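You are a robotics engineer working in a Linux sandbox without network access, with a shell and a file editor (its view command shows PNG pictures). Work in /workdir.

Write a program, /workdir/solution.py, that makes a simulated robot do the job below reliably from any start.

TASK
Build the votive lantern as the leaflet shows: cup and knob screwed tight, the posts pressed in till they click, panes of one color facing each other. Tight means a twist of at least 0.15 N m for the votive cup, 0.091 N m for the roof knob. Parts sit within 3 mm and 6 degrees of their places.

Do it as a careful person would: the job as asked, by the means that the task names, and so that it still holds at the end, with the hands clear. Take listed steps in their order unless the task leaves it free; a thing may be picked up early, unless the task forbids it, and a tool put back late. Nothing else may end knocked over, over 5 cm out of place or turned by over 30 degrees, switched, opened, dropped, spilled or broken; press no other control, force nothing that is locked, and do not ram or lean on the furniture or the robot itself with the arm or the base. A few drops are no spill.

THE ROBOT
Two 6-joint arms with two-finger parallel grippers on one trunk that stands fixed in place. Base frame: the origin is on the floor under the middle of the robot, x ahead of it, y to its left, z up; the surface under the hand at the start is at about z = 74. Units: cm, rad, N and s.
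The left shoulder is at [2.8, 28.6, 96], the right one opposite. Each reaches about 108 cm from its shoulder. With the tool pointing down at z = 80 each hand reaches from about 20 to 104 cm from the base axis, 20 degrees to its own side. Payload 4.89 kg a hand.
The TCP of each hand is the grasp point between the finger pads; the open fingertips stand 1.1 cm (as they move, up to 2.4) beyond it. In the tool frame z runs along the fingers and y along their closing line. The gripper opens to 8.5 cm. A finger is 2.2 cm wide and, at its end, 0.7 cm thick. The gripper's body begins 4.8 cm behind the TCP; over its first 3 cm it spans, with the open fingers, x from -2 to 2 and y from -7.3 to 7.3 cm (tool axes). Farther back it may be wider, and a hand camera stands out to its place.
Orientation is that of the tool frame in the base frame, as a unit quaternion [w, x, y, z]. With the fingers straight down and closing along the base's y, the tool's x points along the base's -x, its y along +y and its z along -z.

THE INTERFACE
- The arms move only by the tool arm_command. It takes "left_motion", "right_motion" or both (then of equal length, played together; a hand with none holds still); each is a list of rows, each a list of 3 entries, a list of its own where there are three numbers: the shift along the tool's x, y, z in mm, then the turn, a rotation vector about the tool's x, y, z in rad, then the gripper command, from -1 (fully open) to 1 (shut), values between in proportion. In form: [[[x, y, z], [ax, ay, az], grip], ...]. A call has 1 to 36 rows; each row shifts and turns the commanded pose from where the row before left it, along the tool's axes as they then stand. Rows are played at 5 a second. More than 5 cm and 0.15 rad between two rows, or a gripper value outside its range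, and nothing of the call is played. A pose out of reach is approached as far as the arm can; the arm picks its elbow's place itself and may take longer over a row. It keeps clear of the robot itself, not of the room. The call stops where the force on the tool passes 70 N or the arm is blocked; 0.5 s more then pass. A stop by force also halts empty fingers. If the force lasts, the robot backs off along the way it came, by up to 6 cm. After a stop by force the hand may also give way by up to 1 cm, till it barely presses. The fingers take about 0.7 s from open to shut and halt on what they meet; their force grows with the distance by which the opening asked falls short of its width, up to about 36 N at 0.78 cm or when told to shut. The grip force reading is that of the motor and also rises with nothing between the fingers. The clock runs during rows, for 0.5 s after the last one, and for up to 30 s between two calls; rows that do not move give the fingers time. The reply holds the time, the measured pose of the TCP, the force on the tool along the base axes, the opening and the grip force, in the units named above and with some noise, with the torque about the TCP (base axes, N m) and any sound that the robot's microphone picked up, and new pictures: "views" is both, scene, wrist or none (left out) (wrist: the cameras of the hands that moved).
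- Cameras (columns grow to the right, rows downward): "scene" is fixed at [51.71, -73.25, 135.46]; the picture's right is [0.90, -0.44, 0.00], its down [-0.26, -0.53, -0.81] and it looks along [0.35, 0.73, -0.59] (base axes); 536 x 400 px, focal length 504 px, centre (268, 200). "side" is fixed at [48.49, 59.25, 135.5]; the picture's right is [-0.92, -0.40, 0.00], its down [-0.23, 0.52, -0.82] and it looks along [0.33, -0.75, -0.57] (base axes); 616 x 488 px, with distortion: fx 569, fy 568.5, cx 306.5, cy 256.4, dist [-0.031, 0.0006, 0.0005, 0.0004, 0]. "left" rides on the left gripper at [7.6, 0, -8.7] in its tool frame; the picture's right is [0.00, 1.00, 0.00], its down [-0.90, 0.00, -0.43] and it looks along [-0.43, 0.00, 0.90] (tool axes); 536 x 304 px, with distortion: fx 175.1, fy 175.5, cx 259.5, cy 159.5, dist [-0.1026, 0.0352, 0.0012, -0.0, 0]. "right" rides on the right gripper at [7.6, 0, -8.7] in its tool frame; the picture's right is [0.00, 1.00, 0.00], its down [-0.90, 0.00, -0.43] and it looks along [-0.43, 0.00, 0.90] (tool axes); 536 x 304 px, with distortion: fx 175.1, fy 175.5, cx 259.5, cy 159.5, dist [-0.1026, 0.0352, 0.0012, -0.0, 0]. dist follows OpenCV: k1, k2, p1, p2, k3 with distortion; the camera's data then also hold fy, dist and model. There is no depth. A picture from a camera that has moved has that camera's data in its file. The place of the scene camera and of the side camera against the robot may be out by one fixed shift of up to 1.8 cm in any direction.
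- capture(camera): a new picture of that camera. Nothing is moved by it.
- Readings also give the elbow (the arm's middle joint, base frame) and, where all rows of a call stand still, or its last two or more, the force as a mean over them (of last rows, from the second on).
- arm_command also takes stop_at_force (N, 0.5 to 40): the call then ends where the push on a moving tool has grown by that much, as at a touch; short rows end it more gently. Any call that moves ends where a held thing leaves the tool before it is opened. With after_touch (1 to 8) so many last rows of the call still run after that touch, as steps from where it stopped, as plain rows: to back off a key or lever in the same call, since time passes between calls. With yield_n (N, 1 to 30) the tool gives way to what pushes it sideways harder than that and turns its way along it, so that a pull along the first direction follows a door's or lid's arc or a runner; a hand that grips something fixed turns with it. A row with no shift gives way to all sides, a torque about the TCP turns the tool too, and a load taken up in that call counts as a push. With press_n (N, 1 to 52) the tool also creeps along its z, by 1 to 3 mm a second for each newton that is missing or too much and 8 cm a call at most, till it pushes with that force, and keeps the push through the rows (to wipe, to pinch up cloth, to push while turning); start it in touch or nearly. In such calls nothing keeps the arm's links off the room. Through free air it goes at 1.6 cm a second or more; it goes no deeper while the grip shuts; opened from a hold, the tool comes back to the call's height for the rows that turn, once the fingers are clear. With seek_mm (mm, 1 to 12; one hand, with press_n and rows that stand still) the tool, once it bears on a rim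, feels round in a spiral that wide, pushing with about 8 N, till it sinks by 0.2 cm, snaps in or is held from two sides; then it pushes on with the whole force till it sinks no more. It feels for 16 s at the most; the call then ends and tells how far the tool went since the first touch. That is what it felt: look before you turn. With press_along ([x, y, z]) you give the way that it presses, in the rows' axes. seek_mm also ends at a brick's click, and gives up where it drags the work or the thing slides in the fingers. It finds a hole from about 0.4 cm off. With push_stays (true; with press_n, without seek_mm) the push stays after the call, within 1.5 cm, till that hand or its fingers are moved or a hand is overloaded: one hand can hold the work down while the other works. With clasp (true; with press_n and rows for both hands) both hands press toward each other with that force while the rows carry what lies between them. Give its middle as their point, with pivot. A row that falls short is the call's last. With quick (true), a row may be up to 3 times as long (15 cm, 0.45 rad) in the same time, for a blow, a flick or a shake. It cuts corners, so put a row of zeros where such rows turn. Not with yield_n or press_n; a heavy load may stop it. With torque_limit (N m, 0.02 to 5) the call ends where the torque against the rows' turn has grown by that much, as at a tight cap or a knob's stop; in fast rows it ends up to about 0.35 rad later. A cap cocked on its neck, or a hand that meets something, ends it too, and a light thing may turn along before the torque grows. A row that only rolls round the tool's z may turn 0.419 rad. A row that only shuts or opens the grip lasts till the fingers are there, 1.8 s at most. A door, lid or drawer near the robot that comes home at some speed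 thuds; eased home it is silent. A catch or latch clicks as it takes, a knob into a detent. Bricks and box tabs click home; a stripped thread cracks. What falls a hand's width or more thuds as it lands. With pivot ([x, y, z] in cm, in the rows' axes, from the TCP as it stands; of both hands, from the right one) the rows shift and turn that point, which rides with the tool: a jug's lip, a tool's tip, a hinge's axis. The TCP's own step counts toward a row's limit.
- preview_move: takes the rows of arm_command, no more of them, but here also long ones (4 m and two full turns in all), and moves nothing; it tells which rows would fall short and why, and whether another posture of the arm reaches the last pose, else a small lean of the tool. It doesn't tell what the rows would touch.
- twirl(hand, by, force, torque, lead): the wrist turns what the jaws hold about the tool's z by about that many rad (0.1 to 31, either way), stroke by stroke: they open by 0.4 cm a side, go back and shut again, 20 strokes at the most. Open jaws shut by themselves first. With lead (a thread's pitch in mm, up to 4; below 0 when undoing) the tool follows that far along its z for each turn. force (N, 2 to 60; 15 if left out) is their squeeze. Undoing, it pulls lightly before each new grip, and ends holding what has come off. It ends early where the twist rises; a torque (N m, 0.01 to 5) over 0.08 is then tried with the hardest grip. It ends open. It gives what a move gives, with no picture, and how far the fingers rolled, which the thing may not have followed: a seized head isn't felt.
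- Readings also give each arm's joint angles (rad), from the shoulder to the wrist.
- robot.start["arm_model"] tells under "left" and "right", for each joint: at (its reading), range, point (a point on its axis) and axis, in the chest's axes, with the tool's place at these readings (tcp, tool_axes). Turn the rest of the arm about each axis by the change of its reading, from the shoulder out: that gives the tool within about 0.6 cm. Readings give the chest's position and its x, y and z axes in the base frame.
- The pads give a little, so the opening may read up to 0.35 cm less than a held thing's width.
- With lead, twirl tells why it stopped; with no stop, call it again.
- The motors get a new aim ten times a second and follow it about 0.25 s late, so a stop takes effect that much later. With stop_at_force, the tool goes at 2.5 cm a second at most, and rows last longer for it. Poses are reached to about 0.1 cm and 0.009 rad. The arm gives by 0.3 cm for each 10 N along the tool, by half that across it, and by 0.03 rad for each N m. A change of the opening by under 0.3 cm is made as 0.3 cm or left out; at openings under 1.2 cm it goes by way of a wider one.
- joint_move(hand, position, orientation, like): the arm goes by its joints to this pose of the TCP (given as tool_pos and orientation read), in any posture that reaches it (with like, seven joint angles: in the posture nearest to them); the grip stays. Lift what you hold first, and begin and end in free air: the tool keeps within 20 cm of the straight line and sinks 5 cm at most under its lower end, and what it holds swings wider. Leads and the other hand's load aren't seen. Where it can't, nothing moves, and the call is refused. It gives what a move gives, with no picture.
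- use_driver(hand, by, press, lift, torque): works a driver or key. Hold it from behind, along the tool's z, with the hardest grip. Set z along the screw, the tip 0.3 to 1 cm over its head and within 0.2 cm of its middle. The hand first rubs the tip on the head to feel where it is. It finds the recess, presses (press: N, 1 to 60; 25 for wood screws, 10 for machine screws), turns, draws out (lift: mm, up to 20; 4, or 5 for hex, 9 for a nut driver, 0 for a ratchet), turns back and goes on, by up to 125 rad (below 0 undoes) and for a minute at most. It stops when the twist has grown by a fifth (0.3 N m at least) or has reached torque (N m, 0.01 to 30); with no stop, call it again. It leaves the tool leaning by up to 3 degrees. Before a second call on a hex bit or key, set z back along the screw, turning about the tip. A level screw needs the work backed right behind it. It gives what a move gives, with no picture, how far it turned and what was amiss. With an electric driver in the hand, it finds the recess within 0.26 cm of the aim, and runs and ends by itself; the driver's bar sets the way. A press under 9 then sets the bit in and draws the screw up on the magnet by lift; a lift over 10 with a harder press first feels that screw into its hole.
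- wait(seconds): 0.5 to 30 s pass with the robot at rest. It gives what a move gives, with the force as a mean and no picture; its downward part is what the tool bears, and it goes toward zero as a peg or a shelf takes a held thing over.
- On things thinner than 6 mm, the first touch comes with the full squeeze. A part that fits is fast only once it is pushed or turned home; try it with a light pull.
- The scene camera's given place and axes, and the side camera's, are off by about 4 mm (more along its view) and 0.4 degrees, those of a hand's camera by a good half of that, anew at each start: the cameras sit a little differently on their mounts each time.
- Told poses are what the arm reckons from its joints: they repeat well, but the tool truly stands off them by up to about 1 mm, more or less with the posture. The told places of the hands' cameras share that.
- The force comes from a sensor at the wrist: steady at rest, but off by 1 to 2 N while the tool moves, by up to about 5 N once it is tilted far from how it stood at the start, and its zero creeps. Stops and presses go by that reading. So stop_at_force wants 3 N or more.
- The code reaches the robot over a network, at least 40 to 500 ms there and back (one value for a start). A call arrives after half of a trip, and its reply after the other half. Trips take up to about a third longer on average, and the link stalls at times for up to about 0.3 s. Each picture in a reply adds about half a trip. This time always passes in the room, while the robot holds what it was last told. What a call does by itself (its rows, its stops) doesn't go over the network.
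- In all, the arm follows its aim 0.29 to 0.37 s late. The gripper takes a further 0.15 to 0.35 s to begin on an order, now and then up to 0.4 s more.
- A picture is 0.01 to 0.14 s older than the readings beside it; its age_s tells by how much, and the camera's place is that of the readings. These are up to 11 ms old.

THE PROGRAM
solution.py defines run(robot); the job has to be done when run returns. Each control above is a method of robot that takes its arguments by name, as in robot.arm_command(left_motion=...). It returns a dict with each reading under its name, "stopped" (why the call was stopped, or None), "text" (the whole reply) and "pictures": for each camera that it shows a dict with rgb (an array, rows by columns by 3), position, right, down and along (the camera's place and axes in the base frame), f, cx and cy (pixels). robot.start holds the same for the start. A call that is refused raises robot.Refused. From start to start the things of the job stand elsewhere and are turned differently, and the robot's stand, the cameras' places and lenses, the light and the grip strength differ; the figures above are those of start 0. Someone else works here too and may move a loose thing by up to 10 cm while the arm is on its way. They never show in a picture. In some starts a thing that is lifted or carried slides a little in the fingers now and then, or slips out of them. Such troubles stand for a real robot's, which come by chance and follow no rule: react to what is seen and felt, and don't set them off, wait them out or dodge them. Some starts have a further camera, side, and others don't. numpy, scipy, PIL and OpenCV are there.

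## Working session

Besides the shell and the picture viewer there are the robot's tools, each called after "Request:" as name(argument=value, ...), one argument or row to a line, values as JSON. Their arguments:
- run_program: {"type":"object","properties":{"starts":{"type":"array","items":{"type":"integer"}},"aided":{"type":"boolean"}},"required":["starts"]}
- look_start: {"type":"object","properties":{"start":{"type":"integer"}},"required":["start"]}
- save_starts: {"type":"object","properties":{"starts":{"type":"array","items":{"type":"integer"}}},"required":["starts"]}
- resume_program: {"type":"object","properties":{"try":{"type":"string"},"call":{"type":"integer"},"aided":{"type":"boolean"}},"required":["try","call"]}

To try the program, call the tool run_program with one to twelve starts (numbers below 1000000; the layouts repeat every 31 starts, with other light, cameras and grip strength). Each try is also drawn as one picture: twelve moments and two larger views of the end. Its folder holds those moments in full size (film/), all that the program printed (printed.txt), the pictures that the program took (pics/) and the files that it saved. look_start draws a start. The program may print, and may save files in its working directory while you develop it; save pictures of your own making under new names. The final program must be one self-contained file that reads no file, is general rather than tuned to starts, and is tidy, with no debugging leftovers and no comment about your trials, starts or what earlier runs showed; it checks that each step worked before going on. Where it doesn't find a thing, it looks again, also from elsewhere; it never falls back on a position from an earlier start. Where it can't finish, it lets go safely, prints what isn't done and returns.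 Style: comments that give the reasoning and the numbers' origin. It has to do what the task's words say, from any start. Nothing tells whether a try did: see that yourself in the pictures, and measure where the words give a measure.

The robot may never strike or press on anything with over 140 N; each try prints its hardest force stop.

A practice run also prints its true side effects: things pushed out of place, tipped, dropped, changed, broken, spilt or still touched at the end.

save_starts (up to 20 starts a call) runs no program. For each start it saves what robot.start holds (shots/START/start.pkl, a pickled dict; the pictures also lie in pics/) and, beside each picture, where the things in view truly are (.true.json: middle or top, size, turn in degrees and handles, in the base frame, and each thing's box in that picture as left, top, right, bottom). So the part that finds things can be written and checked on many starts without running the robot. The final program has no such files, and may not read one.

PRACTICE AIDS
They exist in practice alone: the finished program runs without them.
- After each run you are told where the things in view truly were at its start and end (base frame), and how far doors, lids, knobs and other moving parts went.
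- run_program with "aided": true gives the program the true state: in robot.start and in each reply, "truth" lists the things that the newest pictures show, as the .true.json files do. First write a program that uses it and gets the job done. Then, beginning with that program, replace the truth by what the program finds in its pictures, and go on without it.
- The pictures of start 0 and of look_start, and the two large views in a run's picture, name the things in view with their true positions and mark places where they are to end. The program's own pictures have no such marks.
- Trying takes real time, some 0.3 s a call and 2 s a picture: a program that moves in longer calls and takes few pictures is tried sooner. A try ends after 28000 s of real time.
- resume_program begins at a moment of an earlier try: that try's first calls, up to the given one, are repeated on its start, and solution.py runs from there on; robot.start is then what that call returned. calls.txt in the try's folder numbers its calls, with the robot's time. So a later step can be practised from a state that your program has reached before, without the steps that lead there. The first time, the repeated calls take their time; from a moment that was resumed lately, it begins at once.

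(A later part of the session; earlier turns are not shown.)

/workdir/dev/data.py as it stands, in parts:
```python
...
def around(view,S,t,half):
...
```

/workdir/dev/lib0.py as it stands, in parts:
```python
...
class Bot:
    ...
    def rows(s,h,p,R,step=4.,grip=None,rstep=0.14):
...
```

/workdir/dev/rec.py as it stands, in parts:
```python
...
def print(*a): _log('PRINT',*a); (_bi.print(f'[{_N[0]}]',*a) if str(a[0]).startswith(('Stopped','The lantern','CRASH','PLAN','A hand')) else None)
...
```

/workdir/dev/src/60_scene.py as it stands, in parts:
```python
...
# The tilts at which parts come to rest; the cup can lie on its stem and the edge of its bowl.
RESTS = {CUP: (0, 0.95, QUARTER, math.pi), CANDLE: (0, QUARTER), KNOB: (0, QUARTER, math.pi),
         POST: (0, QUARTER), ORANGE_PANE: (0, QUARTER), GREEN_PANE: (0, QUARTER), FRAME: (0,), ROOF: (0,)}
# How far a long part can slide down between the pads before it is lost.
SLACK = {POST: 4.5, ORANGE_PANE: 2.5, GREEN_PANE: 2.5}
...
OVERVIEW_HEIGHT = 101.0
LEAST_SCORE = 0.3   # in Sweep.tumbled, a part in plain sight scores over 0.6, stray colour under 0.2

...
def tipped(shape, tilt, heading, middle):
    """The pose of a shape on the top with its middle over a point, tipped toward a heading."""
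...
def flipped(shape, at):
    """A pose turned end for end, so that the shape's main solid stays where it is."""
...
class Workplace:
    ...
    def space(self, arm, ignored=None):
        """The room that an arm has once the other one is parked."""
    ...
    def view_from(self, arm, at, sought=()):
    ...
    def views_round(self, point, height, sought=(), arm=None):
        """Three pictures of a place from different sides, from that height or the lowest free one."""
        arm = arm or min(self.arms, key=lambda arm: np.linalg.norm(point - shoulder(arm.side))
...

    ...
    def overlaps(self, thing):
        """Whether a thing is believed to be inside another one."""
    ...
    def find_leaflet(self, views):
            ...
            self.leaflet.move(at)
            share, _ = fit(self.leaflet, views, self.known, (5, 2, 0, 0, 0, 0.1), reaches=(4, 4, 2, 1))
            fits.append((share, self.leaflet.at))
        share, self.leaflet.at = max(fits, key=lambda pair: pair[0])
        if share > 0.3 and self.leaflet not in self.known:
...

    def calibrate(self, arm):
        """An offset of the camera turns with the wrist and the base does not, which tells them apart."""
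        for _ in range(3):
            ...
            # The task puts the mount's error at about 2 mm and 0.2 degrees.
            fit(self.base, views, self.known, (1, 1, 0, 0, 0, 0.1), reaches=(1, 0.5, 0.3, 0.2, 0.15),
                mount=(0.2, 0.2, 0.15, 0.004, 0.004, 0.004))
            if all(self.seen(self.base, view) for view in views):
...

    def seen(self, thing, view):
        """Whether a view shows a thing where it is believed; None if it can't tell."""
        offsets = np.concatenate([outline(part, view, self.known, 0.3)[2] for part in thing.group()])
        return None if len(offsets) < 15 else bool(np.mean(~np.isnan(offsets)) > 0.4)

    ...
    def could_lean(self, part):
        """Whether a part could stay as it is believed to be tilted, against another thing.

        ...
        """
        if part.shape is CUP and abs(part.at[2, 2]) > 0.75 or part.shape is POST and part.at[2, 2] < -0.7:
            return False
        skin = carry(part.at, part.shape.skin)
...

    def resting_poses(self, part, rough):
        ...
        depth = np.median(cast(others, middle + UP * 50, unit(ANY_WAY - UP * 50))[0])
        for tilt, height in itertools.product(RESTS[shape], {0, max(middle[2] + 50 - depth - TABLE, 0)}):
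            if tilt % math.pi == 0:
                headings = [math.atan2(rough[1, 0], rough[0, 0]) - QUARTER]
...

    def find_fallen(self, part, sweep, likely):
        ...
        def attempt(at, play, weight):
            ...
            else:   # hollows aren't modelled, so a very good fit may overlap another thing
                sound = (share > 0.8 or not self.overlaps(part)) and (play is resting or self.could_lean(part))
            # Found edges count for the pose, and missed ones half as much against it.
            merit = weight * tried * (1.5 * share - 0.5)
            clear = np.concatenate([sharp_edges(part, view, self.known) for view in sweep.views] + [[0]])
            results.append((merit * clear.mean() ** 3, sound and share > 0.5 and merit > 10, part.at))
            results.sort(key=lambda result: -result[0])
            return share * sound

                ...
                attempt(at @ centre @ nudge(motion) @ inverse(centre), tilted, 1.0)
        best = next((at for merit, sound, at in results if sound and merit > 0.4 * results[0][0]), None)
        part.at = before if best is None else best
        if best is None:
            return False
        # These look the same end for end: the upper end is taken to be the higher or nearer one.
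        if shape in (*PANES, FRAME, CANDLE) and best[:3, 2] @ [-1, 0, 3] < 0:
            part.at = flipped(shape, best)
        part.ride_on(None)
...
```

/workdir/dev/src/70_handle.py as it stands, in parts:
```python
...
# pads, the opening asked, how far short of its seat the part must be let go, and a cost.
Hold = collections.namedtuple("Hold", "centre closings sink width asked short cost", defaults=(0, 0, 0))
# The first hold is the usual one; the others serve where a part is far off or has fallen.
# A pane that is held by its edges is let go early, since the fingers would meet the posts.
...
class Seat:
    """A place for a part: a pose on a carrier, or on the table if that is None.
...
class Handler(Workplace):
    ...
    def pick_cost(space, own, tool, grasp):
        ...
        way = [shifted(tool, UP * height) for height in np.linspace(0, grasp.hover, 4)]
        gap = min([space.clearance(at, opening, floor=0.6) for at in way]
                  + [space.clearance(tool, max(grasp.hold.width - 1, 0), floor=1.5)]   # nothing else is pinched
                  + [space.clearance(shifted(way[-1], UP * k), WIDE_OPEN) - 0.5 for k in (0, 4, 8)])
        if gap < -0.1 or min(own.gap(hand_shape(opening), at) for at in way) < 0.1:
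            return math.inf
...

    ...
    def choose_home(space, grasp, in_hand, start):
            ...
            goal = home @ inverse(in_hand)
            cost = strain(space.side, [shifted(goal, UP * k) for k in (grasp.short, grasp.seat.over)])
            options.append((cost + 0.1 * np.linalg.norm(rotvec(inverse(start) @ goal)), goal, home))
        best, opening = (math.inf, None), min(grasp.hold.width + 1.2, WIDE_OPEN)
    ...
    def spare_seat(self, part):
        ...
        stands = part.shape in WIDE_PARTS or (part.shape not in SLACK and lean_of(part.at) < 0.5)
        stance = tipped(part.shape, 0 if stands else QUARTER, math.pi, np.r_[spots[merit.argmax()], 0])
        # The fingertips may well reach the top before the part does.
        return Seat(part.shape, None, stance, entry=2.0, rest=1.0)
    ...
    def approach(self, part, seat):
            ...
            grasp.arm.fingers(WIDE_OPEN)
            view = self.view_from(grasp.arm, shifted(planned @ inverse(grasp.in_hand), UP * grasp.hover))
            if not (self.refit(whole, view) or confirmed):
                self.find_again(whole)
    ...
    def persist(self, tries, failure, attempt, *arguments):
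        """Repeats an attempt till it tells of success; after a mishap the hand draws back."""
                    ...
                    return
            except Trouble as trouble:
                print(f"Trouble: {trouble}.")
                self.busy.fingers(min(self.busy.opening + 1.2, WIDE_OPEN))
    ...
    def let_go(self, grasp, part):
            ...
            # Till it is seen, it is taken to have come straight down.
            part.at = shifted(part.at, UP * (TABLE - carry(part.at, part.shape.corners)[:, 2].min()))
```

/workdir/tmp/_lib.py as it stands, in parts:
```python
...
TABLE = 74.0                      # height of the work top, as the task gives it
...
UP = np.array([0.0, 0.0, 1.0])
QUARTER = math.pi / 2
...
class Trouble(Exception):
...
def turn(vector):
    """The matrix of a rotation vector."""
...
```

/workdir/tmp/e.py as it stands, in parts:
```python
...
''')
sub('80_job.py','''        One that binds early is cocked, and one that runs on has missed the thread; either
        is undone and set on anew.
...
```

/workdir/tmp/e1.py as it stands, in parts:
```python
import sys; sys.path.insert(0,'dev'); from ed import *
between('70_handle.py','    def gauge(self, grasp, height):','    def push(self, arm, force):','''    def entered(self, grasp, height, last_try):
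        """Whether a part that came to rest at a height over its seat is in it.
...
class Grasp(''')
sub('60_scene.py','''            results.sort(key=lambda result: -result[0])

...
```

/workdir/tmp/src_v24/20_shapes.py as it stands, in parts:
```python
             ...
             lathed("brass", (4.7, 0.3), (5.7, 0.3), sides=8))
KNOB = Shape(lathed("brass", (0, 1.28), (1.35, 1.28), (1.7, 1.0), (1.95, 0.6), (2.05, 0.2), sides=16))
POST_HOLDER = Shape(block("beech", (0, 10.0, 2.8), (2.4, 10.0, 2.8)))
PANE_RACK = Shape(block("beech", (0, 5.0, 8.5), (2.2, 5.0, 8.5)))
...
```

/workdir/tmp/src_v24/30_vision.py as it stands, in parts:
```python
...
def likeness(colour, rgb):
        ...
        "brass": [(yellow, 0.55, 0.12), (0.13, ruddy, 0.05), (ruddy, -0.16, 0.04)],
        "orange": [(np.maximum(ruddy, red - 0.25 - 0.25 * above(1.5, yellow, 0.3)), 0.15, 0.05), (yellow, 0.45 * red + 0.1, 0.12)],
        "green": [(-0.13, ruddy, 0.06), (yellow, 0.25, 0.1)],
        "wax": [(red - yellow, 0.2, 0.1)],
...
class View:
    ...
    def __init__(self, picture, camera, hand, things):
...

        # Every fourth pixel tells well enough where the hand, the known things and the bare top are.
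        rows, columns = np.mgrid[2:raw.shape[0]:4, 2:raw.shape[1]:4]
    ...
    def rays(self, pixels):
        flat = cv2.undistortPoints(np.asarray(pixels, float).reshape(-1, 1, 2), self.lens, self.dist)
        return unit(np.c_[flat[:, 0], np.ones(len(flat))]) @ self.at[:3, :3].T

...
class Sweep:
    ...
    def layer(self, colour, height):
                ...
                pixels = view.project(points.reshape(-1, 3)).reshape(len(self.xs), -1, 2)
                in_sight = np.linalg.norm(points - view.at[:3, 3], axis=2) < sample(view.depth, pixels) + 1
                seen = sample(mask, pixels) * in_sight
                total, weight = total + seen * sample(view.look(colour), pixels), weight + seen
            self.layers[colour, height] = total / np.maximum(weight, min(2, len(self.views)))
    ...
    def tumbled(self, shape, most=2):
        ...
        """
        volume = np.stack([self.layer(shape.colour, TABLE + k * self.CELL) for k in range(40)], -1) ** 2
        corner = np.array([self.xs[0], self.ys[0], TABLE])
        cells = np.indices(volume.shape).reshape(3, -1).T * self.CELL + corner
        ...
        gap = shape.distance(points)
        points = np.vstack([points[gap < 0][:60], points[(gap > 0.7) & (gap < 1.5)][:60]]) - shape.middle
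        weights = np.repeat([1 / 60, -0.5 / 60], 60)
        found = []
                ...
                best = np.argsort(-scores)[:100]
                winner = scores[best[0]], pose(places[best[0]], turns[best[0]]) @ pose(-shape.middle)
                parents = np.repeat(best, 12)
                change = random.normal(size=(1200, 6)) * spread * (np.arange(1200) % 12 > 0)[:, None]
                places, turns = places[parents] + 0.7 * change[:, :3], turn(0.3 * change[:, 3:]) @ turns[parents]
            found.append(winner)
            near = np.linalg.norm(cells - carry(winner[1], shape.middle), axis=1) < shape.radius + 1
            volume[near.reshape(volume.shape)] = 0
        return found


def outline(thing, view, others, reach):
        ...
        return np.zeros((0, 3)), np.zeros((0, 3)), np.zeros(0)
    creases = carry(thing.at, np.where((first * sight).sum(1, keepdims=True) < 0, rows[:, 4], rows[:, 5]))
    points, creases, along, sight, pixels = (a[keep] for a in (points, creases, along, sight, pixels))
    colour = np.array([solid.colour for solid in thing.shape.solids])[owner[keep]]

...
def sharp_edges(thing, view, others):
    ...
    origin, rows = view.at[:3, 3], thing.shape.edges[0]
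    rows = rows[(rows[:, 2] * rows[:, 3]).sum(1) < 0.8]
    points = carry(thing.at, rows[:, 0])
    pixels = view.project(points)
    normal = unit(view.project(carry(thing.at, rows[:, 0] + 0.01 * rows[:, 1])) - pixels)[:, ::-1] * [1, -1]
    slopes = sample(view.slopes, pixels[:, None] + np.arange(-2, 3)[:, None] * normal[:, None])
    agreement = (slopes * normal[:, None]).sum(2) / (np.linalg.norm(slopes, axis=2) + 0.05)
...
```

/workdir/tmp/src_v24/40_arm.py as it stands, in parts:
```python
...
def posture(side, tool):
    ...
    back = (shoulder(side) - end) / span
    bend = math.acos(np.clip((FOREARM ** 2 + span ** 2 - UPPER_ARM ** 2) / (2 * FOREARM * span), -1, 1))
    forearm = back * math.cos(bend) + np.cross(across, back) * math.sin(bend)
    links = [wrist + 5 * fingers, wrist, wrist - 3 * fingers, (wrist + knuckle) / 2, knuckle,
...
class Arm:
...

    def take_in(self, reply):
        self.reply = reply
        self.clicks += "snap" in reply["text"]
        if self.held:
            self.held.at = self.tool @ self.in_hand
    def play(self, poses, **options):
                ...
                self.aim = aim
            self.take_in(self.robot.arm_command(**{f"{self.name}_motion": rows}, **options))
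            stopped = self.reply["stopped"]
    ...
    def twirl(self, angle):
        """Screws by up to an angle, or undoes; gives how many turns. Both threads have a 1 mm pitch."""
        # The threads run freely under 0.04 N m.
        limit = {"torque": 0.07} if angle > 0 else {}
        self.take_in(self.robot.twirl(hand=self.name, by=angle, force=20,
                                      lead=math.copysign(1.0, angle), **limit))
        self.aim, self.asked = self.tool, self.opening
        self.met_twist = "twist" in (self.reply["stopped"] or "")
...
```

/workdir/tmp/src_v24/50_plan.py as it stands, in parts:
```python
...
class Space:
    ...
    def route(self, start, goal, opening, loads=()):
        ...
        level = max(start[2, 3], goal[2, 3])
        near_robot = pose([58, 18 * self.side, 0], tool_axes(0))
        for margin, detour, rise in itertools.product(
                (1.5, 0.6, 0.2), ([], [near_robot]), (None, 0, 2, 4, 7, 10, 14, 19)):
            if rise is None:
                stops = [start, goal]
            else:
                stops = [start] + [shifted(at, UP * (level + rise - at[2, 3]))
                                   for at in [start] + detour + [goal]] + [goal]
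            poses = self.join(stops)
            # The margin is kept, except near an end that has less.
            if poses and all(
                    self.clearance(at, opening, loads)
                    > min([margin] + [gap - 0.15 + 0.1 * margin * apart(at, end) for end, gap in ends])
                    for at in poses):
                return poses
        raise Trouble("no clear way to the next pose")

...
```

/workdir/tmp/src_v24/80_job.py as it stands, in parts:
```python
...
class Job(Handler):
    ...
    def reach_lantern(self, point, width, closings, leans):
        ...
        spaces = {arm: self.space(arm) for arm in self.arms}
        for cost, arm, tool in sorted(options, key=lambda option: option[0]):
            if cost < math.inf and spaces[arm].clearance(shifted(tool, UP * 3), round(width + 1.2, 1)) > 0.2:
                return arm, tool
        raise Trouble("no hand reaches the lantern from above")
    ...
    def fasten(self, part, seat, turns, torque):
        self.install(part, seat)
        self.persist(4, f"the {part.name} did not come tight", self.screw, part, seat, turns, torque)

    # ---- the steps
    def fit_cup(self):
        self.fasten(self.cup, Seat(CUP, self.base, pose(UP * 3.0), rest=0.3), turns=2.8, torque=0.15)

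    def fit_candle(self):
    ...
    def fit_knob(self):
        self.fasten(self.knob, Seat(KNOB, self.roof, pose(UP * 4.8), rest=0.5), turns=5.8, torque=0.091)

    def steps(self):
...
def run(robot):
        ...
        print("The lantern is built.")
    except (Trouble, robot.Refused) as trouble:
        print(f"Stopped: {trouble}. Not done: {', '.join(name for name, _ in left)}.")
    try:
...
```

```bash
cd /workdir && cat > tmp/e2.py <<'E'
import sys; sys.path.insert(0,'dev'); from ed import *
sub('20_shapes.py','''KNOB = Shape(lathed("brass", (0, 1.28), (1.35, 1.28), (1.7, 1.0), (1.95, 0.6), (2.05, 0.2), sides=16))''',
'''KNOB = Shape(lathed("brass", (0, 1.28), (1.35, 1.28), (1.7, 1.0), (1.95, 0.6), (2.05, 0.2),
                    sides=16))''')
V='30_vision.py'
sub(V,'''        "orange": [(np.maximum(ruddy, red - 0.25 - 0.25 * above(1.5, yellow, 0.3)), 0.15, 0.05), (yellow, 0.45 * red + 0.1, 0.12)],''',
'''        "orange": [(np.maximum(ruddy, red - 0.25 - 0.25 * above(1.5, yellow, 0.3)), 0.15, 0.05),
                   (yellow, 0.45 * red + 0.1, 0.12)],''')
sub(V,'# Every fourth pixel tells well enough where the hand, the known things and the bare top are.','# Every fourth pixel is enough to tell the hand, the known things and the bare top apart.')
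sub(V,'''        flat = cv2.undistortPoints(np.asarray(pixels, float).reshape(-1, 1, 2), self.lens, self.dist)
''','''        pixels = np.asarray(pixels, float).reshape(-1, 1, 2)
        flat = cv2.undistortPoints(pixels, self.lens, self.dist)
''')
sub(V,'''                in_sight = np.linalg.norm(points - view.at[:3, 3], axis=2) < sample(view.depth, pixels) + 1
                seen = sample(mask, pixels) * in_sight
''','''                depth = np.linalg.norm(points - view.at[:3, 3], axis=2)
                seen = sample(mask, pixels) * (depth < sample(view.depth, pixels) + 1)
''')
sub(V,'''        volume = np.stack([self.layer(shape.colour, TABLE + k * self.CELL) for k in range(40)], -1) ** 2
''','''        heights = TABLE + self.CELL * np.arange(40)   # up to the top of the lantern
        volume = np.stack([self.layer(shape.colour, height) for height in heights], -1) ** 2
''')
sub(V,'''        points = np.vstack([points[gap < 0][:60], points[(gap > 0.7) & (gap < 1.5)][:60]]) - shape.middle
''','''        inside, around = points[gap < 0], points[(gap > 0.7) & (gap < 1.5)]
        points = np.vstack([inside[:60], around[:60]]) - shape.middle
''')
sub(V,'''                winner = scores[best[0]], pose(places[best[0]], turns[best[0]]) @ pose(-shape.middle)
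                parents = np.repeat(best, 12)
                change = random.normal(size=(1200, 6)) * spread * (np.arange(1200) % 12 > 0)[:, None]
                places, turns = places[parents] + 0.7 * change[:, :3], turn(0.3 * change[:, 3:]) @ turns[parents]
            found.append(winner)
            near = np.linalg.norm(cells - carry(winner[1], shape.middle), axis=1) < shape.radius + 1
''','''                parents = np.repeat(best, 12)
                change = random.normal(size=(len(parents), 6)) * spread
                change[::12] = 0   # each stays in the running as it is, with the best one first
                places = places[parents] + 0.7 * change[:, :3]
                turns = turn(0.3 * change[:, 3:]) @ turns[parents]
            found.append((scores.max(), pose(places[0], turns[0]) @ pose(-shape.middle)))
            near = np.linalg.norm(cells - places[0], axis=1) < shape.radius + 1
''')
sub(V,'''    creases = carry(thing.at, np.where((first * sight).sum(1, keepdims=True) < 0, rows[:, 4], rows[:, 5]))
    points, creases, along, sight, pixels = (a[keep] for a in (points, creases, along, sight, pixels))
''','''    first_faces = (first * sight).sum(1, keepdims=True) < 0
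    creases = carry(thing.at, np.where(first_faces, rows[:, 4], rows[:, 5]))[keep]
    points, along, sight, pixels = points[keep], along[keep], sight[keep], pixels[keep]
''')
sub(V,'''    normal = unit(view.project(carry(thing.at, rows[:, 0] + 0.01 * rows[:, 1])) - pixels)[:, ::-1] * [1, -1]
''','''    tangent = unit(view.project(carry(thing.at, rows[:, 0] + 0.01 * rows[:, 1])) - pixels)
    normal = tangent[:, ::-1] * [1, -1]
''')
sub(V,'''    rows = rows[(rows[:, 2] * rows[:, 3]).sum(1) < 0.8]
''','''    rows = rows[(rows[:, 2] * rows[:, 3]).sum(1) < 0.8]   # the faces differ by 37 degrees or more
''')
A='40_arm.py'
sub(A,'''    bend = math.acos(np.clip((FOREARM ** 2 + span ** 2 - UPPER_ARM ** 2) / (2 * FOREARM * span), -1, 1))
''','''    cosine = (FOREARM ** 2 + span ** 2 - UPPER_ARM ** 2) / (2 * FOREARM * span)
    bend = math.acos(np.clip(cosine, -1, 1))
''')
sub(A,'''        """Screws by up to an angle, or undoes; gives how many turns. Both threads have a 1 mm pitch."""
        # The threads run freely under 0.04 N m.
''','''        """Screws by up to an angle, or undoes; gives how many turns it made."""
        # Both threads have a pitch of 1 mm, and run freely under 0.04 N m.
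''')
sub(A,'''    def take_in(self, reply):
        self.reply = reply
        self.clicks += "snap" in reply["text"]
''','''    def call(self, control, **arguments):
        """Uses one of the robot's controls and takes in its reply."""
        try:
            self.reply = control(**arguments)
        except self.robot.Refused as refusal:
            self.aim = self.tool
            raise Trouble(f"a move of the {self.name} hand was refused: {refusal}") from refusal
        self.clicks += "snap" in self.reply["text"]
''')
sub(A,'''self.take_in(self.robot.arm_command(**{f"{self.name}_motion": rows}, **options))''','''self.call(self.robot.arm_command, **{f"{self.name}_motion": rows}, **options)''')
sub(A,'''        self.take_in(self.robot.twirl(hand=self.name, by=angle, force=20,
                                      lead=math.copysign(1.0, angle), **limit))
''','''        self.call(self.robot.twirl, hand=self.name, by=angle, force=20,
                  lead=math.copysign(1.0, angle), **limit)
''')
P='50_plan.py'
sub(P,'''            # The margin is kept, except near an end that has less.
            if poses and all(
                    self.clearance(at, opening, loads)
                    > min([margin] + [gap - 0.15 + 0.1 * margin * apart(at, end) for end, gap in ends])
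                    for at in poses):
                return poses
''','''            if poses and all(self.clearance(at, opening, loads) > needed(at, margin)
                             for at in poses):
                return poses
''')
sub(P,'''        near_robot = pose([58, 18 * self.side, 0], tool_axes(0))
''','''        near_robot = pose([58, 18 * self.side, 0], tool_axes(0))

        def needed(at, margin):
            """The margin is kept, except near an end that has less."""
            return min(margin, *[gap - 0.15 + 0.1 * margin * apart(at, end) for end, gap in ends])

''')
C='60_scene.py'
sub(C,'''RESTS = {CUP: (0, 0.95, QUARTER, math.pi), CANDLE: (0, QUARTER), KNOB: (0, QUARTER, math.pi),
         POST: (0, QUARTER), ORANGE_PANE: (0, QUARTER), GREEN_PANE: (0, QUARTER), FRAME: (0,), ROOF: (0,)}''',
'''RESTS = {CUP: (0, 0.95, QUARTER, math.pi), CANDLE: (0, QUARTER), KNOB: (0, QUARTER, math.pi),
         POST: (0, QUARTER), ORANGE_PANE: (0, QUARTER), GREEN_PANE: (0, QUARTER),
         FRAME: (0,), ROOF: (0,)}''')
sub(C,'''LEAST_SCORE = 0.3   # in Sweep.tumbled, a part in plain sight scores over 0.6, stray colour under 0.2''',
'''# In Sweep.tumbled a part in plain sight scores over 0.6, and stray colour under 0.2.
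LEAST_SCORE = 0.3''')
sub(C,'"""Three pictures of a place from different sides, from that height or the lowest free one."""','"""Three pictures of a place from different sides, at that height if there is room."""')
sub(C,'''            share, _ = fit(self.leaflet, views, self.known, (5, 2, 0, 0, 0, 0.1), reaches=(4, 4, 2, 1))
''','''            share, _ = fit(self.leaflet, views, self.known, (5, 2, 0, 0, 0, 0.1),
                           reaches=(4, 4, 2, 1))
''')
sub(C,'''"""An offset of the camera turns with the wrist and the base does not, which tells them apart."""''','''"""Fits camera and base together: the camera's offset turns with the wrist, the base not."""''')
sub(C,'''            fit(self.base, views, self.known, (1, 1, 0, 0, 0, 0.1), reaches=(1, 0.5, 0.3, 0.2, 0.15),
                mount=(0.2, 0.2, 0.15, 0.004, 0.004, 0.004))''','''            fit(self.base, views, self.known, (1, 1, 0, 0, 0, 0.1),
                reaches=(1, 0.5, 0.3, 0.2, 0.15), mount=(0.2, 0.2, 0.15, 0.004, 0.004, 0.004))''')
sub(C,'''        offsets = np.concatenate([outline(part, view, self.known, 0.3)[2] for part in thing.group()])
''','''        offsets = np.hstack([outline(part, view, self.known, 0.3)[2] for part in thing.group()])
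''')
sub(C,'''        if part.shape is CUP and abs(part.at[2, 2]) > 0.75 or part.shape is POST and part.at[2, 2] < -0.7:
''','''        upward = part.at[2, 2]
        if (part.shape is CUP and abs(upward) > 0.75) or (part.shape is POST and upward < -0.7):
''')
sub(C,'''        for tilt, height in itertools.product(RESTS[shape], {0, max(middle[2] + 50 - depth - TABLE, 0)}):
''','''        support = max(middle[2] + 50 - depth - TABLE, 0)   # the height of what lies under it
        for tilt, height in itertools.product(RESTS[shape], {0, support}):
''')
sub(C,'''                sound = (share > 0.8 or not self.overlaps(part)) and (play is resting or self.could_lean(part))
''','''                sound = ((share > 0.8 or not self.overlaps(part))
                         and (play is resting or self.could_lean(part)))
''')
sub(C,'''            clear = np.concatenate([sharp_edges(part, view, self.known) for view in sweep.views] + [[0]])
            results.append((merit * clear.mean() ** 3, sound and share > 0.5 and merit > 10, part.at))
''','''            sound = sound and share > 0.5 and merit > 10
            clear = np.hstack([0] + [sharp_edges(part, view, self.known) for view in sweep.views])
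            results.append((merit * clear.mean() ** 3, sound, part.at))
''')
sub(C,'''        best = next((at for merit, sound, at in results if sound and merit > 0.4 * results[0][0]), None)
        part.at = before if best is None else best
        if best is None:
            return False
''','''        good = [at for merit, sound, at in results if sound and merit > 0.4 * results[0][0]]
        part.at = good[0] if good else before
        if not good:
            return False
''')
sub(C,'''and best[:3, 2] @ [-1, 0, 3] < 0:
            part.at = flipped(shape, best)''','''and part.at[:3, 2] @ [-1, 0, 3] < 0:
            part.at = flipped(shape, part.at)''')
H='70_handle.py'
sub(H,'''Hold = collections.namedtuple("Hold", "centre closings sink width asked short cost", defaults=(0, 0, 0))''','''Hold = collections.namedtuple("Hold", "centre closings sink width asked short cost",
                              defaults=(0, 0, 0))''')
sub(H,'''        gap = min([space.clearance(at, opening, floor=0.6) for at in way]
                  + [space.clearance(tool, max(grasp.hold.width - 1, 0), floor=1.5)]   # nothing else is pinched
                  + [space.clearance(shifted(way[-1], UP * k), WIDE_OPEN) - 0.5 for k in (0, 4, 8)])
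''','''        # The hand has to be free on the way, when shut, and wide open for the picture from above.
        gap = min([space.clearance(at, opening, floor=0.6) for at in way]
                  + [space.clearance(tool, max(grasp.hold.width - 1, 0), floor=1.5)]
                  + [space.clearance(shifted(way[-1], UP * k), WIDE_OPEN) - 0.5 for k in (0, 4, 8)])
''')
sub(H,'''            cost = strain(space.side, [shifted(goal, UP * k) for k in (grasp.short, grasp.seat.over)])
''','''            ends = [shifted(goal, UP * height) for height in (grasp.short, grasp.seat.over)]
            cost = strain(space.side, ends)
''')
sub(H,'''        stance = tipped(part.shape, 0 if stands else QUARTER, math.pi, np.r_[spots[merit.argmax()], 0])
''','''        spot = np.r_[spots[merit.argmax()], 0]
        stance = tipped(part.shape, 0 if stands else QUARTER, math.pi, spot)
''')
sub(H,'''            view = self.view_from(grasp.arm, shifted(planned @ inverse(grasp.in_hand), UP * grasp.hover))
''','''            hover = shifted(planned @ inverse(grasp.in_hand), UP * grasp.hover)
            view = self.view_from(grasp.arm, hover)
''')
sub(H,'''            part.at = shifted(part.at, UP * (TABLE - carry(part.at, part.shape.corners)[:, 2].min()))
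''','''            lowest = carry(part.at, part.shape.corners)[:, 2].min()
            part.at = shifted(part.at, UP * (TABLE - lowest))
''')
J='80_job.py'
sub(J,'''        for cost, arm, tool in sorted(options, key=lambda option: option[0]):
            if cost < math.inf and spaces[arm].clearance(shifted(tool, UP * 3), round(width + 1.2, 1)) > 0.2:
''','''        opening = round(width + 1.2, 1)
        for cost, arm, tool in sorted(options, key=lambda option: option[0]):
            if cost < math.inf and spaces[arm].clearance(shifted(tool, UP * 3), opening) > 0.2:
''')
sub(J,'''        self.persist(4, f"the {part.name} did not come tight", self.screw, part, seat, turns, torque)
''','''        failure = f"the {part.name} did not come tight"
        self.persist(4, failure, self.screw, part, seat, turns, torque)
''')
sub(J,'''        self.fasten(self.cup, Seat(CUP, self.base, pose(UP * 3.0), rest=0.3), turns=2.8, torque=0.15)
''','''        seat = Seat(CUP, self.base, pose(UP * 3.0), rest=0.3)
        self.fasten(self.cup, seat, turns=2.8, torque=0.15)
''')
sub(J,'''        self.fasten(self.knob, Seat(KNOB, self.roof, pose(UP * 4.8), rest=0.5), turns=5.8, torque=0.091)
''','''        seat = Seat(KNOB, self.roof, pose(UP * 4.8), rest=0.5)
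        self.fasten(self.knob, seat, turns=5.8, torque=0.091)
''')
sub(J,'''    except (Trouble, robot.Refused) as trouble:
        print(f"Stopped''','''    except Trouble as trouble:
        print(f"Stopped''')
sub(J,'''    except (Trouble, robot.Refused) as trouble:
        print(f"A hand''','''    except Trouble as trouble:
        print(f"A hand''')
E
python3 tmp/e2.py; awk 'length>100 {print FILENAME":"FNR": "$0}' dev/src/*.py; export OMP_NUM_THREADS=1; python3 tmp/ff.py bad post cup "green pane" 2>&1 | tail -5; sh dev/build.sh "{'cup':.35,'candle':.35,'post':.5,'orange pane':.35,'green pane':.35,'frame':.35,'roof':.35,'knob':.35,'move base':.3,'move post holder':.2,'move pane rack':.2,'bind cup':.25,'early':.5,'seed':5}"
```

```text
ok  green pane  20s29  n135 [ 87.7 -25.5  79.3] tilt 0/0 found True err 0.15 share 0.72 far [(0.39, 2.2), (0.05, 10.4)] near 0.5 cpu 1
BAD green pane  18s2   n271 [ 97.3 -24.6  79.3] tilt 0/0 found True err 0.58 share 0.84 far [(0.78, 1.0), (0.16, 11.2)] near 0.75 cpu 4
43 of 44
1982 solution.py
```

Request:
run_program(
  starts=[51,52,53,54,55,56],
  aided=true,
)

```text
start 51: the program ran to its end; ended at 1730 s after 613 calls; force stops 0; side effects: none; picture: runs/026_start51/film.png
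truly, at the start (base frame, cm): lantern base middle [77.3, 0.8, 76.0], turned -89.0 degrees; votive candle middle [78.5, -10.9, 76.1], turned -41.0 degrees; orange glass pane middle [72.5, -29.4, 79.3], turned -57.0 degrees; green glass pane middle [76.2, -27.1, 79.3], turned -57.0 degrees; orange glass pane middle [79.9, -24.7, 79.3], turned -57.0 degrees; green glass pane middle [83.6, -22.3, 79.3], turned -57.0 degrees; lantern top frame middle [93.5, 7.5, 74.6], turned -82.0 degrees; lantern roof middle [94.1, -8.7, 76.8], turned -86.0 degrees; votive cup middle [59.8, 6.2, 75.7], turned 168.0 degrees; lantern post middle [76.2, 19.0, 80.5], turned 1.0 degrees; lantern post middle [81.2, 19.1, 80.5], turned 1.0 degrees; lantern post middle [86.2, 19.2, 80.5], turned 1.0 degrees; lantern post middle [91.2, 19.4, 80.5], turned 1.0 degrees; roof knob middle [68.0, 18.9, 75.0], turned -135.0 degrees
truly, at the end (base frame, cm): lantern base middle [77.2, 0.8, 76.0], turned -89.0 degrees; votive candle middle [77.3, 0.8, 80.8], turned -40.0 degrees; orange glass pane middle [77.1, 5.1, 81.7], turned 1.0 degrees; green glass pane middle [72.9, 0.7, 81.7], turned -89.0 degrees; orange glass pane middle [77.3, -3.5, 81.7], turned 1.0 degrees; green glass pane middle [81.5, 0.9, 81.7], turned -89.0 degrees; lantern top frame middle [83.7, 7.6, 79.6], turned -88.0 degrees; lantern roof middle [94.1, -8.7, 76.9], turned -86.0 degrees; votive cup middle [77.2, 0.8, 78.7], turned 130.0 degrees; lantern post middle [81.6, -3.4, 81.8], turned 1.0 degrees; lantern post middle [81.5, 5.2, 81.8], turned 2.0 degrees; lantern post middle [73.0, -3.6, 81.8], turned 1.0 degrees; lantern post middle [72.9, 5.0, 81.8], turned 1.0 degrees; roof knob middle [68.0, 18.9, 75.0], turned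 -135.0 degrees
[0] PLAN {'cup': (6.43, 0), 'post': (5.1, 1), 'green pane': (9.21, 0), 'frame': (29.25, 0), 'knob': (3.2, 0)} {'post holder': 3} [] []
[612] Stopped: the frame could not be put in its place. Not done: the frame, the roof, the knob.

start 52: the program ran to its end; ended at 1107 s after 399 calls; force stops 0; side effects: none; picture: runs/026_start52/film.png
truly, at the start (base frame, cm): lantern base middle [78.8, -6.7, 76.0], turned 176.0 degrees; votive candle middle [91.5, -41.7, 76.1], turned -134.0 degrees; orange glass pane middle [69.3, -30.7, 79.3], turned -88.0 degrees; green glass pane middle [73.7, -30.6, 79.3], turned -88.0 degrees; orange glass pane middle [78.1, -30.5, 79.3], turned -88.0 degrees; green glass pane middle [82.5, -30.3, 79.3], turned -88.0 degrees; lantern top frame middle [94.2, -1.3, 74.6], turned -93.0 degrees; lantern roof middle [93.5, -16.3, 76.8], turned -86.0 degrees; votive cup middle [60.2, -12.8, 75.7], turned -12.0 degrees; lantern post middle [77.9, 12.0, 80.5], turned 20.0 degrees; lantern post middle [82.6, 13.7, 80.5], turned 20.0 degrees; lantern post middle [87.3, 15.4, 80.5], turned 20.0 degrees; lantern post middle [92.0, 17.2, 80.5], turned 20.0 degrees; roof knob middle [63.5, -27.6, 75.0], turned 117.0 degrees; glass pane holder middle [75.9, -30.5, 75.1], turned -88.0 degrees; lantern post holder middle [85.0, 14.6, 75.2], turned 20.0 degrees
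truly, at the end (base frame, cm): lantern base middle [78.7, -6.8, 76.0], turned 176.0 degrees; votive candle middle [78.7, -6.8, 80.8], turned -138.0 degrees; orange glass pane middle [79.0, -2.5, 81.7], turned -4.0 degrees; green glass pane middle [74.4, -6.5, 81.7], turned -94.0 degrees; orange glass pane middle [78.3, -11.1, 81.7], turned -4.0 degrees; green glass pane middle [82.9, -7.1, 81.7], turned -94.0 degrees; lantern top frame middle [78.8, -6.8, 87.3], turned -94.0 degrees; lantern roof middle [78.8, -6.9, 90.1], turned -94.0 degrees; votive cup middle [78.7, -6.8, 78.7], turned 61.0 degrees; lantern post middle [83.3, -2.8, 81.8], turned -4.0 degrees; lantern post middle [82.7, -11.4, 81.8], turned -4.0 degrees; lantern post middle [74.7, -2.2, 81.8], turned -4.0 degrees; lantern post middle [74.1, -10.7, 81.8], turned -4.0 degrees; roof knob middle [78.8, -6.9, 93.0], turned 124.0 degrees
[0] PLAN {'cup': (6.11, 0)} {} [] []
[398] The lantern is built.

start 53: the program ran to its end; ended at 1441 s after 499 calls; force stops 0; side effects: none; picture: runs/026_start53/film.png
truly, at the start (base frame, cm): lantern base middle [69.1, -6.0, 76.0], turned -116.0 degrees; votive candle middle [70.0, -22.5, 76.1], turned -81.0 degrees; orange glass pane middle [76.1, -27.2, 79.3], turned -91.0 degrees; green glass pane middle [80.5, -27.3, 79.3], turned -91.0 degrees; orange glass pane middle [84.9, -27.4, 79.3], turned -91.0 degrees; green glass pane middle [89.3, -27.4, 79.3], turned -91.0 degrees; lantern top frame middle [92.4, 5.3, 74.6], turned 96.0 degrees; lantern roof middle [94.3, -10.4, 76.8], turned -78.0 degrees; votive cup middle [71.0, 10.9, 75.7], turned 0.0 degrees; lantern post middle [78.3, 18.2, 80.5], turned 9.0 degrees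; lantern post middle [83.3, 18.9, 80.5], turned 9.0 degrees; lantern post middle [88.2, 19.7, 80.5], turned 9.0 degrees; lantern post middle [93.2, 20.5, 80.5], turned 9.0 degrees; roof knob middle [95.0, -27.9, 75.0], turned 30.0 degrees; lantern post holder middle [85.7, 19.3, 75.2], turned 9.0 degrees
truly, at the end (base frame, cm): lantern base middle [69.1, -5.9, 76.0], turned -84.0 degrees; votive candle middle [69.0, -5.9, 80.8], turned -75.0 degrees; orange glass pane middle [68.7, -1.7, 81.7], turned -174.0 degrees; green glass pane middle [64.8, -6.3, 81.7], turned -84.0 degrees; orange glass pane middle [69.5, -10.2, 81.7], turned 6.0 degrees; green glass pane middle [73.4, -5.5, 81.7], turned -84.0 degrees; lantern top frame middle [69.1, -5.9, 87.3], turned 96.0 degrees; lantern roof middle [69.1, -5.8, 90.1], turned -84.0 degrees; votive cup middle [69.1, -5.9, 78.7], turned 135.0 degrees; lantern post middle [73.8, -9.8, 81.8], turned 6.0 degrees; lantern post middle [72.9, -1.2, 81.8], turned 6.0 degrees; lantern post middle [65.2, -10.6, 81.8], turned 6.0 degrees; lantern post middle [64.4, -2.1, 81.8], turned 6.0 degrees; roof knob middle [69.1, -5.8, 93.0], turned 44.0 degrees
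[0] PLAN {'cup': (1.74, 0), 'orange pane': (3.94, 1), 'roof': (2.48, 0)} {'pane rack': 1} ['cup'] []
[498] The lantern is built.

start 54: the program ran to its end; ended at 613 s after 191 calls; force stops 0; side effects: none; picture: runs/026_start54/film.png
truly, at the start (base frame, cm): lantern base middle [84.0, -2.6, 76.0], turned -36.0 degrees; votive candle middle [65.8, 4.2, 76.1], turned 119.0 degrees; orange glass pane middle [90.0, -24.7, 79.3], turned -81.0 degrees; green glass pane middle [94.4, -24.0, 79.3], turned -81.0 degrees; orange glass pane middle [98.7, -23.3, 79.3], turned -81.0 degrees; green glass pane middle [103.0, -22.6, 79.3], turned -81.0 degrees; lantern top frame middle [91.1, 13.0, 74.6], turned -46.0 degrees; lantern roof middle [101.8, 2.2, 76.8], turned 25.0 degrees; votive cup middle [73.3, -13.6, 75.7], turned -109.0 degrees; lantern post middle [73.1, 15.8, 80.5], turned 39.0 degrees; lantern post middle [77.0, 18.9, 80.5], turned 39.0 degrees; lantern post middle [80.8, 22.1, 80.5], turned 39.0 degrees; lantern post middle [84.7, 25.3, 80.5], turned 39.0 degrees; roof knob middle [72.6, 1.5, 75.0], turned 66.0 degrees; lantern post holder middle [78.9, 20.5, 75.2], turned 39.0 degrees; lantern leaflet middle [105.3, 25.9, 87.3], turned -43.0 degrees
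truly, at the end (base frame, cm): lantern base middle [84.1, -2.6, 76.0], turned -36.0 degrees; votive candle middle [78.5, 13.1, 75.9], turned 137.0 degrees; orange glass pane middle [90.0, -24.7, 79.3], turned -81.0 degrees; green glass pane middle [94.4, -24.0, 79.3], turned -81.0 degrees; orange glass pane middle [98.7, -23.3, 79.3], turned -81.0 degrees; green glass pane middle [103.0, -22.6, 79.3], turned -81.0 degrees; lantern top frame middle [91.1, 13.0, 74.6], turned -46.0 degrees; lantern roof middle [101.8, 2.2, 76.8], turned 25.0 degrees; votive cup middle [84.1, -2.6, 78.7], turned -106.0 degrees; lantern post middle [73.1, 15.8, 80.5], turned 39.0 degrees; lantern post middle [77.0, 18.9, 80.5], turned 39.0 degrees; lantern post middle [80.8, 22.1, 80.5], turned 39.0 degrees; lantern post middle [84.7, 25.3, 80.5], turned 39.0 degrees; roof knob middle [72.6, 1.5, 75.0], turned 66.0 degrees
[0] PLAN {'candle': (29.33, 0)} {'base': 1} [] []
[190] Stopped: the candle could not be put in its place. Not done: the candle, the posts, the orange panes, the green panes, the frame, the roof, the knob.

start 55: the program ran to its end; ended at 1186 s after 414 calls; force stops 0; side effects: none; picture: runs/026_start55/film.png
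truly, at the start (base frame, cm): lantern base middle [65.2, -4.8, 76.0], turned -150.0 degrees; votive candle middle [92.9, -28.6, 76.1], turned -158.0 degrees; orange glass pane middle [65.5, -29.2, 79.3], turned -91.0 degrees; green glass pane middle [69.9, -29.3, 79.3], turned -91.0 degrees; orange glass pane middle [74.3, -29.3, 79.3], turned -91.0 degrees; green glass pane middle [78.7, -29.4, 79.3], turned -91.0 degrees; lantern top frame middle [92.8, 3.8, 74.6], turned -88.0 degrees; lantern roof middle [85.8, -16.0, 76.8], turned -100.0 degrees; votive cup middle [78.6, 0.8, 75.7], turned 40.0 degrees; lantern post middle [68.3, 17.5, 80.5], turned 20.0 degrees; lantern post middle [73.0, 19.3, 80.5], turned 20.0 degrees; lantern post middle [77.7, 21.0, 80.5], turned 20.0 degrees; lantern post middle [82.4, 22.7, 80.5], turned 20.0 degrees; roof knob middle [53.2, -13.2, 75.0], turned -46.0 degrees; glass pane holder middle [72.1, -29.3, 75.1], turned -91.0 degrees; lantern post holder middle [75.3, 20.1, 75.2], turned 20.0 degrees
truly, at the end (base frame, cm): lantern base middle [65.2, -4.8, 76.0], turned -150.0 degrees; votive candle middle [65.2, -4.9, 80.8], turned -158.0 degrees; orange glass pane middle [63.1, -1.1, 81.7], turned -150.0 degrees; green glass pane middle [61.5, -7.0, 81.7], turned -60.0 degrees; orange glass pane middle [67.4, -8.6, 81.7], turned -150.0 degrees; green glass pane middle [69.0, -2.7, 81.7], turned -60.0 degrees; lantern top frame middle [65.3, -4.8, 87.3], turned -60.0 degrees; lantern roof middle [65.3, -4.8, 90.1], turned -59.0 degrees; votive cup middle [65.2, -4.8, 78.7], turned -143.0 degrees; lantern post middle [71.1, -6.4, 81.8], turned 30.0 degrees; lantern post middle [66.8, 1.1, 81.8], turned 30.0 degrees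; lantern post middle [63.6, -10.7, 81.8], turned 30.0 degrees; lantern post middle [59.4, -3.2, 81.8], turned 30.0 degrees; roof knob middle [65.3, -4.8, 93.0], turned -39.0 degrees
[0] PLAN {'cup': (25.07, 0), 'post': (32.95, 0), 'green pane': (2.26, 1)} {} ['cup'] []
[413] The lantern is built.

start 56: the program ran to its end; ended at 1114 s after 436 calls; force stops 0; side effects: none; picture: runs/026_start56/film.png
truly, at the start (base frame, cm): lantern base middle [74.4, -15.0, 76.0], turned -153.0 degrees; votive candle middle [67.3, 11.5, 76.1], turned -153.0 degrees; orange glass pane middle [63.7, -29.9, 79.3], turned -120.0 degrees; green glass pane middle [67.6, -32.1, 79.3], turned -120.0 degrees; orange glass pane middle [71.4, -34.2, 79.3], turned -120.0 degrees; green glass pane middle [75.2, -36.4, 79.3], turned -120.0 degrees; lantern top frame middle [91.8, -7.6, 74.6], turned -72.0 degrees; lantern roof middle [92.1, -21.9, 76.8], turned -92.0 degrees; votive cup middle [87.2, 22.2, 75.7], turned -39.0 degrees; lantern post middle [74.3, 12.6, 80.5], turned -2.0 degrees; lantern post middle [79.3, 12.3, 80.5], turned -2.0 degrees; lantern post middle [84.3, 12.1, 80.5], turned -2.0 degrees; lantern post middle [89.3, 11.9, 80.5], turned -2.0 degrees; roof knob middle [69.2, -0.1, 75.0], turned -29.0 degrees; glass pane holder middle [69.5, -33.1, 75.1], turned -120.0 degrees; lantern post holder middle [81.8, 12.2, 75.2], turned -2.0 degrees
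truly, at the end (base frame, cm): lantern base middle [74.3, -14.9, 76.0], turned -153.0 degrees; votive candle middle [74.3, -14.8, 80.8], turned -157.0 degrees; orange glass pane middle [72.4, -11.1, 81.7], turned -153.0 degrees; green glass pane middle [70.5, -16.9, 81.7], turned -63.0 degrees; orange glass pane middle [76.3, -18.8, 81.7], turned -153.0 degrees; green glass pane middle [78.2, -13.0, 81.7], turned -63.0 degrees; lantern top frame middle [74.3, -15.0, 87.3], turned -63.0 degrees; lantern roof middle [74.3, -15.0, 90.1], turned -63.0 degrees; votive cup middle [74.3, -14.9, 78.7], turned -30.0 degrees; lantern post middle [80.1, -16.8, 81.8], turned -64.0 degrees; lantern post middle [76.2, -9.1, 81.8], turned 27.0 degrees; lantern post middle [72.4, -20.7, 81.8], turned -63.0 degrees; lantern post middle [68.6, -13.0, 81.8], turned 27.0 degrees; roof knob middle [74.3, -15.0, 93.0], turned -25.0 degrees; glass pane holder middle [69.6, -33.2, 75.1], turned -120.0 degrees
[0] PLAN {'post': (3.28, 1), 'knob': (1.66, 0)} {} [] []
[435] The lantern is built.
```

```bash
cd /workdir && for s in 51 52 53 54 55 56; do echo $s; grep -E "PRINT|fallen" runs/026_start$s/trace.txt | grep -v "Looking for\|slipped out\|PLAN\|is built" | sed 's/  */ /g; s/PRINT//; s/ cpu.*//; s/^\[ *\([0-9]*\) *[0-9]*\]/\1/' | cut -c1-130 | awk '!s[substr($0,5)]++' | head -32; done
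```

```text
51
42  INJECTED DROP cup [59.71 6.35 81.19]
58 fallen cup True [65.14 14.35 75.7 ] axis [-0. 0. -1.] err [-0.06 -0.05 0. ] yaw 0.0 tilt 180.0/180
85 fallen cup True [56.15 10.07 76.26] axis [-1. 0.01 0. ] err [ 0.05 -0.03 -0.04] yaw 0.0 tilt 90.0/87
120  The cup is tight: 0.22 N m.
162  The post stopped 3.3 cm over its seat; trying again.
195 fallen post True [87.04 -1.41 76.5 ] axis [ 0.92 0.1 -0.39] err [-0.06 -0.01 -0. ] yaw -0.9 tilt 112.8/110
205  INJECTED DROP post [87.19 -1.31 81.43]
221 fallen post True [88.25 -2.14 75.13] axis [ 0.95 -0.08 -0.3 ] err [-0.05 -0.24 -1.17] yaw -27.8 tilt 107.5/107
249 fallen post True [ 59.72 -12.06 74.77] axis [-1. 0.06 -0. ] err [ 0.02 -0.16 -0.03] yaw -0.4 tilt 90.0/90
290  The post stopped 1.2 cm over its seat; trying again.
339  INJECTED MOVE post holder [ 1.66 -7.7 0. ]
364  The post stopped 1.0 cm over its seat; trying again.
425  INJECTED DROP green pane [ 76.17 -27.19 87.83]
441 fallen green pane True [ 70.73 -32.18 75.95] axis [0.77 0.51 0.4 ] err [-0.07 -0.18 -0.05] yaw -0.6 tilt 66.7/113
505  INJECTED DROP frame [83.93 0.74 91.14]
521 fallen frame True [83.63 7.56 79.45] axis [-0.99 -0.03 -0.16] err [-0.07 -0.04 -0.15] yaw -0.6 tilt 99.0/80
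533 fallen frame True [83.62 7.55 79.45] axis [-0.99 -0.03 -0.16] err [-0.08 -0.05 -0.15] yaw -0.7 tilt 99.0/80
533  Trouble: no hand could take the frame as it seemed to lie.
546 fallen frame True [83.65 7.57 79.45] axis [-0.99 -0.03 -0.16] err [-0.05 -0.03 -0.15] yaw -0.3 tilt 99.0/80
559 fallen frame True [83.63 7.59 79.45] axis [-0.99 -0.03 -0.16] err [-0.07 -0.01 -0.15] yaw -0.4 tilt 99.0/80
572 fallen frame True [83.67 7.58 79.45] axis [-0.99 -0.04 -0.16] err [-0.03 -0.02 -0.15] yaw -0.2 tilt 99.0/80
585 fallen frame True [83.59 7.53 79.45] axis [-0.99 -0.03 -0.16] err [-0.11 -0.07 -0.15] yaw -0.7 tilt 99.0/80
598 fallen frame True [83.6 7.54 79.45] axis [-0.99 -0.03 -0.16] err [-0.1 -0.06 -0.15] yaw -0.7 tilt 99.0/80
611 fallen frame True [83.64 7.56 79.45] axis [-0.99 -0.04 -0.16] err [-0.06 -0.04 -0.15] yaw -0.3 tilt 99.0/80
612  Stopped: the frame could not be put in its place. Not done: the frame, the roof, the knob.
52
42  INJECTED DROP cup [ 60.13 -12.74 81.15]
58 fallen cup True [ 58.59 -14.65 76.26] axis [-0.73 -0.68 0. ] err [ 0.09 0.05 -0.04] yaw 0.0 tilt 90.0/87
91  The cup is tight: 0.21 N m.
178  The post stopped 1.0 cm over its seat; trying again.
394  The knob is tight: 0.14 N m.
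53
41  INJECTED DROP cup [70.82 10.95 76.51]
57 fallen cup True [70.42 9.39 75.7 ] axis [-0. 0. 1.] err [-0.08 -0.01 -0. ] yaw 0.0 tilt 0.0/0
79  INJECTED BIND cup
80  The cup is not tight after 1.1 turns.
95 fallen cup True [69.11 -6.02 78.7 ] axis [ 0. -0. 1.] err [ 0.11 -0.02 -0.3 ] yaw 0.0 tilt 0.0/0
122  The cup is tight: 0.22 N m.
285  INJECTED MOVE pane rack [-4.41 7.18 0. ]
303  INJECTED DROP orange pane [ 85.1 -27.41 82.37]
319 fallen orange pane True [ 85.19 -27.32 79.35] axis [-0. 0. 1.] err [0.19 0.08 0.05] yaw -0.0 tilt 0.0/0
378 fallen green pane True [ 89.81 -27.3 79.35] axis [-0. 0. 1.] err [0.21 0. 0.05] yaw -0.1 tilt 0.0/0
425  INJECTED DROP roof [ 94.5 -10.2 78.71]
441 fallen roof True [ 94.5 -10.21 76.85] axis [-0. -0. 1.] err [ 0.2 -0.01 -0.05] yaw -0.3 tilt 0.0/0
494  The knob is tight: 0.14 N m.
54
68  The cup is tight: 0.23 N m.
79  INJECTED MOVE base [0.15 4.43 0. ]
83  INJECTED DROP candle [84.17 1.8 85.88]
99 fallen candle True [78.53 13.05 75.9 ] axis [-0.7 -0.72 0. ] err [ 0.03 -0.05 0. ] yaw 0.0 tilt 90.0/90
111 fallen candle True [78.57 13.08 75.9 ] axis [-0.7 -0.72 0. ] err [ 0.07 -0.02 0. ] yaw 0.0 tilt 90.0/90
111  Trouble: no hand could take the candle as it seemed to lie.
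124 fallen candle True [78.57 13.07 75.9 ] axis [-0.69 -0.72 0. ] err [ 0.07 -0.03 0. ] yaw 0.0 tilt 90.0/90
137 fallen candle True [78.56 13.05 75.9 ] axis [-0.69 -0.72 0. ] err [ 0.06 -0.05 0. ] yaw 0.0 tilt 90.0/90
163 fallen candle True [78.58 13.06 75.9 ] axis [-0.69 -0.73 0. ] err [ 0.08 -0.04 0. ] yaw 0.0 tilt 90.0/90
176 fallen candle True [78.58 13.07 75.9 ] axis [-0.69 -0.73 0. ] err [ 0.08 -0.03 0. ] yaw 0.0 tilt 90.0/90
189 fallen candle True [78.57 13.07 75.9 ] axis [-0.69 -0.73 0. ] err [ 0.07 -0.03 0. ] yaw 0.0 tilt 90.0/90
190  Stopped: the candle could not be put in its place. Not done: the candle, the posts, the orange panes, the green panes, the fr
55
53  INJECTED BIND cup
54  The cup is not tight after 1.1 turns.
69 fallen cup True [65.22 -4.8 78.7 ] axis [0. 0. 1.] err [ 0.02 -0. -0.3 ] yaw 0.0 tilt 0.0/0
90  The cup is tight: 0.23 N m.
123  INJECTED DROP post [71.02 -4.02 90.99]
139 fallen post True [71.09 -6.38 81.88] axis [0. 0. 1.] err [-0.01 0.02 -0.02] yaw -0.4 tilt 0.0/0
304  INJECTED DROP green pane [ 78.75 -29.51 81.5 ]
320 fallen green pane True [ 78.9 -29.41 79.35] axis [-0. 0. 1.] err [ 0.1 -0.01 0.05] yaw 0.1 tilt 0.0/0
409  The knob is tight: 0.15 N m.
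56
66  The cup is tight: 0.20 N m.
102  The post stopped 1.0 cm over its seat; trying again.
127  INJECTED DROP post [79.29 12.31 83.59]
143 fallen post True [79.33 12.34 80.55] axis [0. 0. 1.] err [ 0.03 -0.06 0.05] yaw 0.3 tilt 0.0/0
382  INJECTED DROP knob [69.37 -0.12 75.83]
398 fallen knob True [69.51 -0.62 75.03] axis [-0. -0. 1.] err [ 0.11 -0.12 0.03] yaw 0.0 tilt 0.0/0
431  The knob is tight: 0.15 N m.
```

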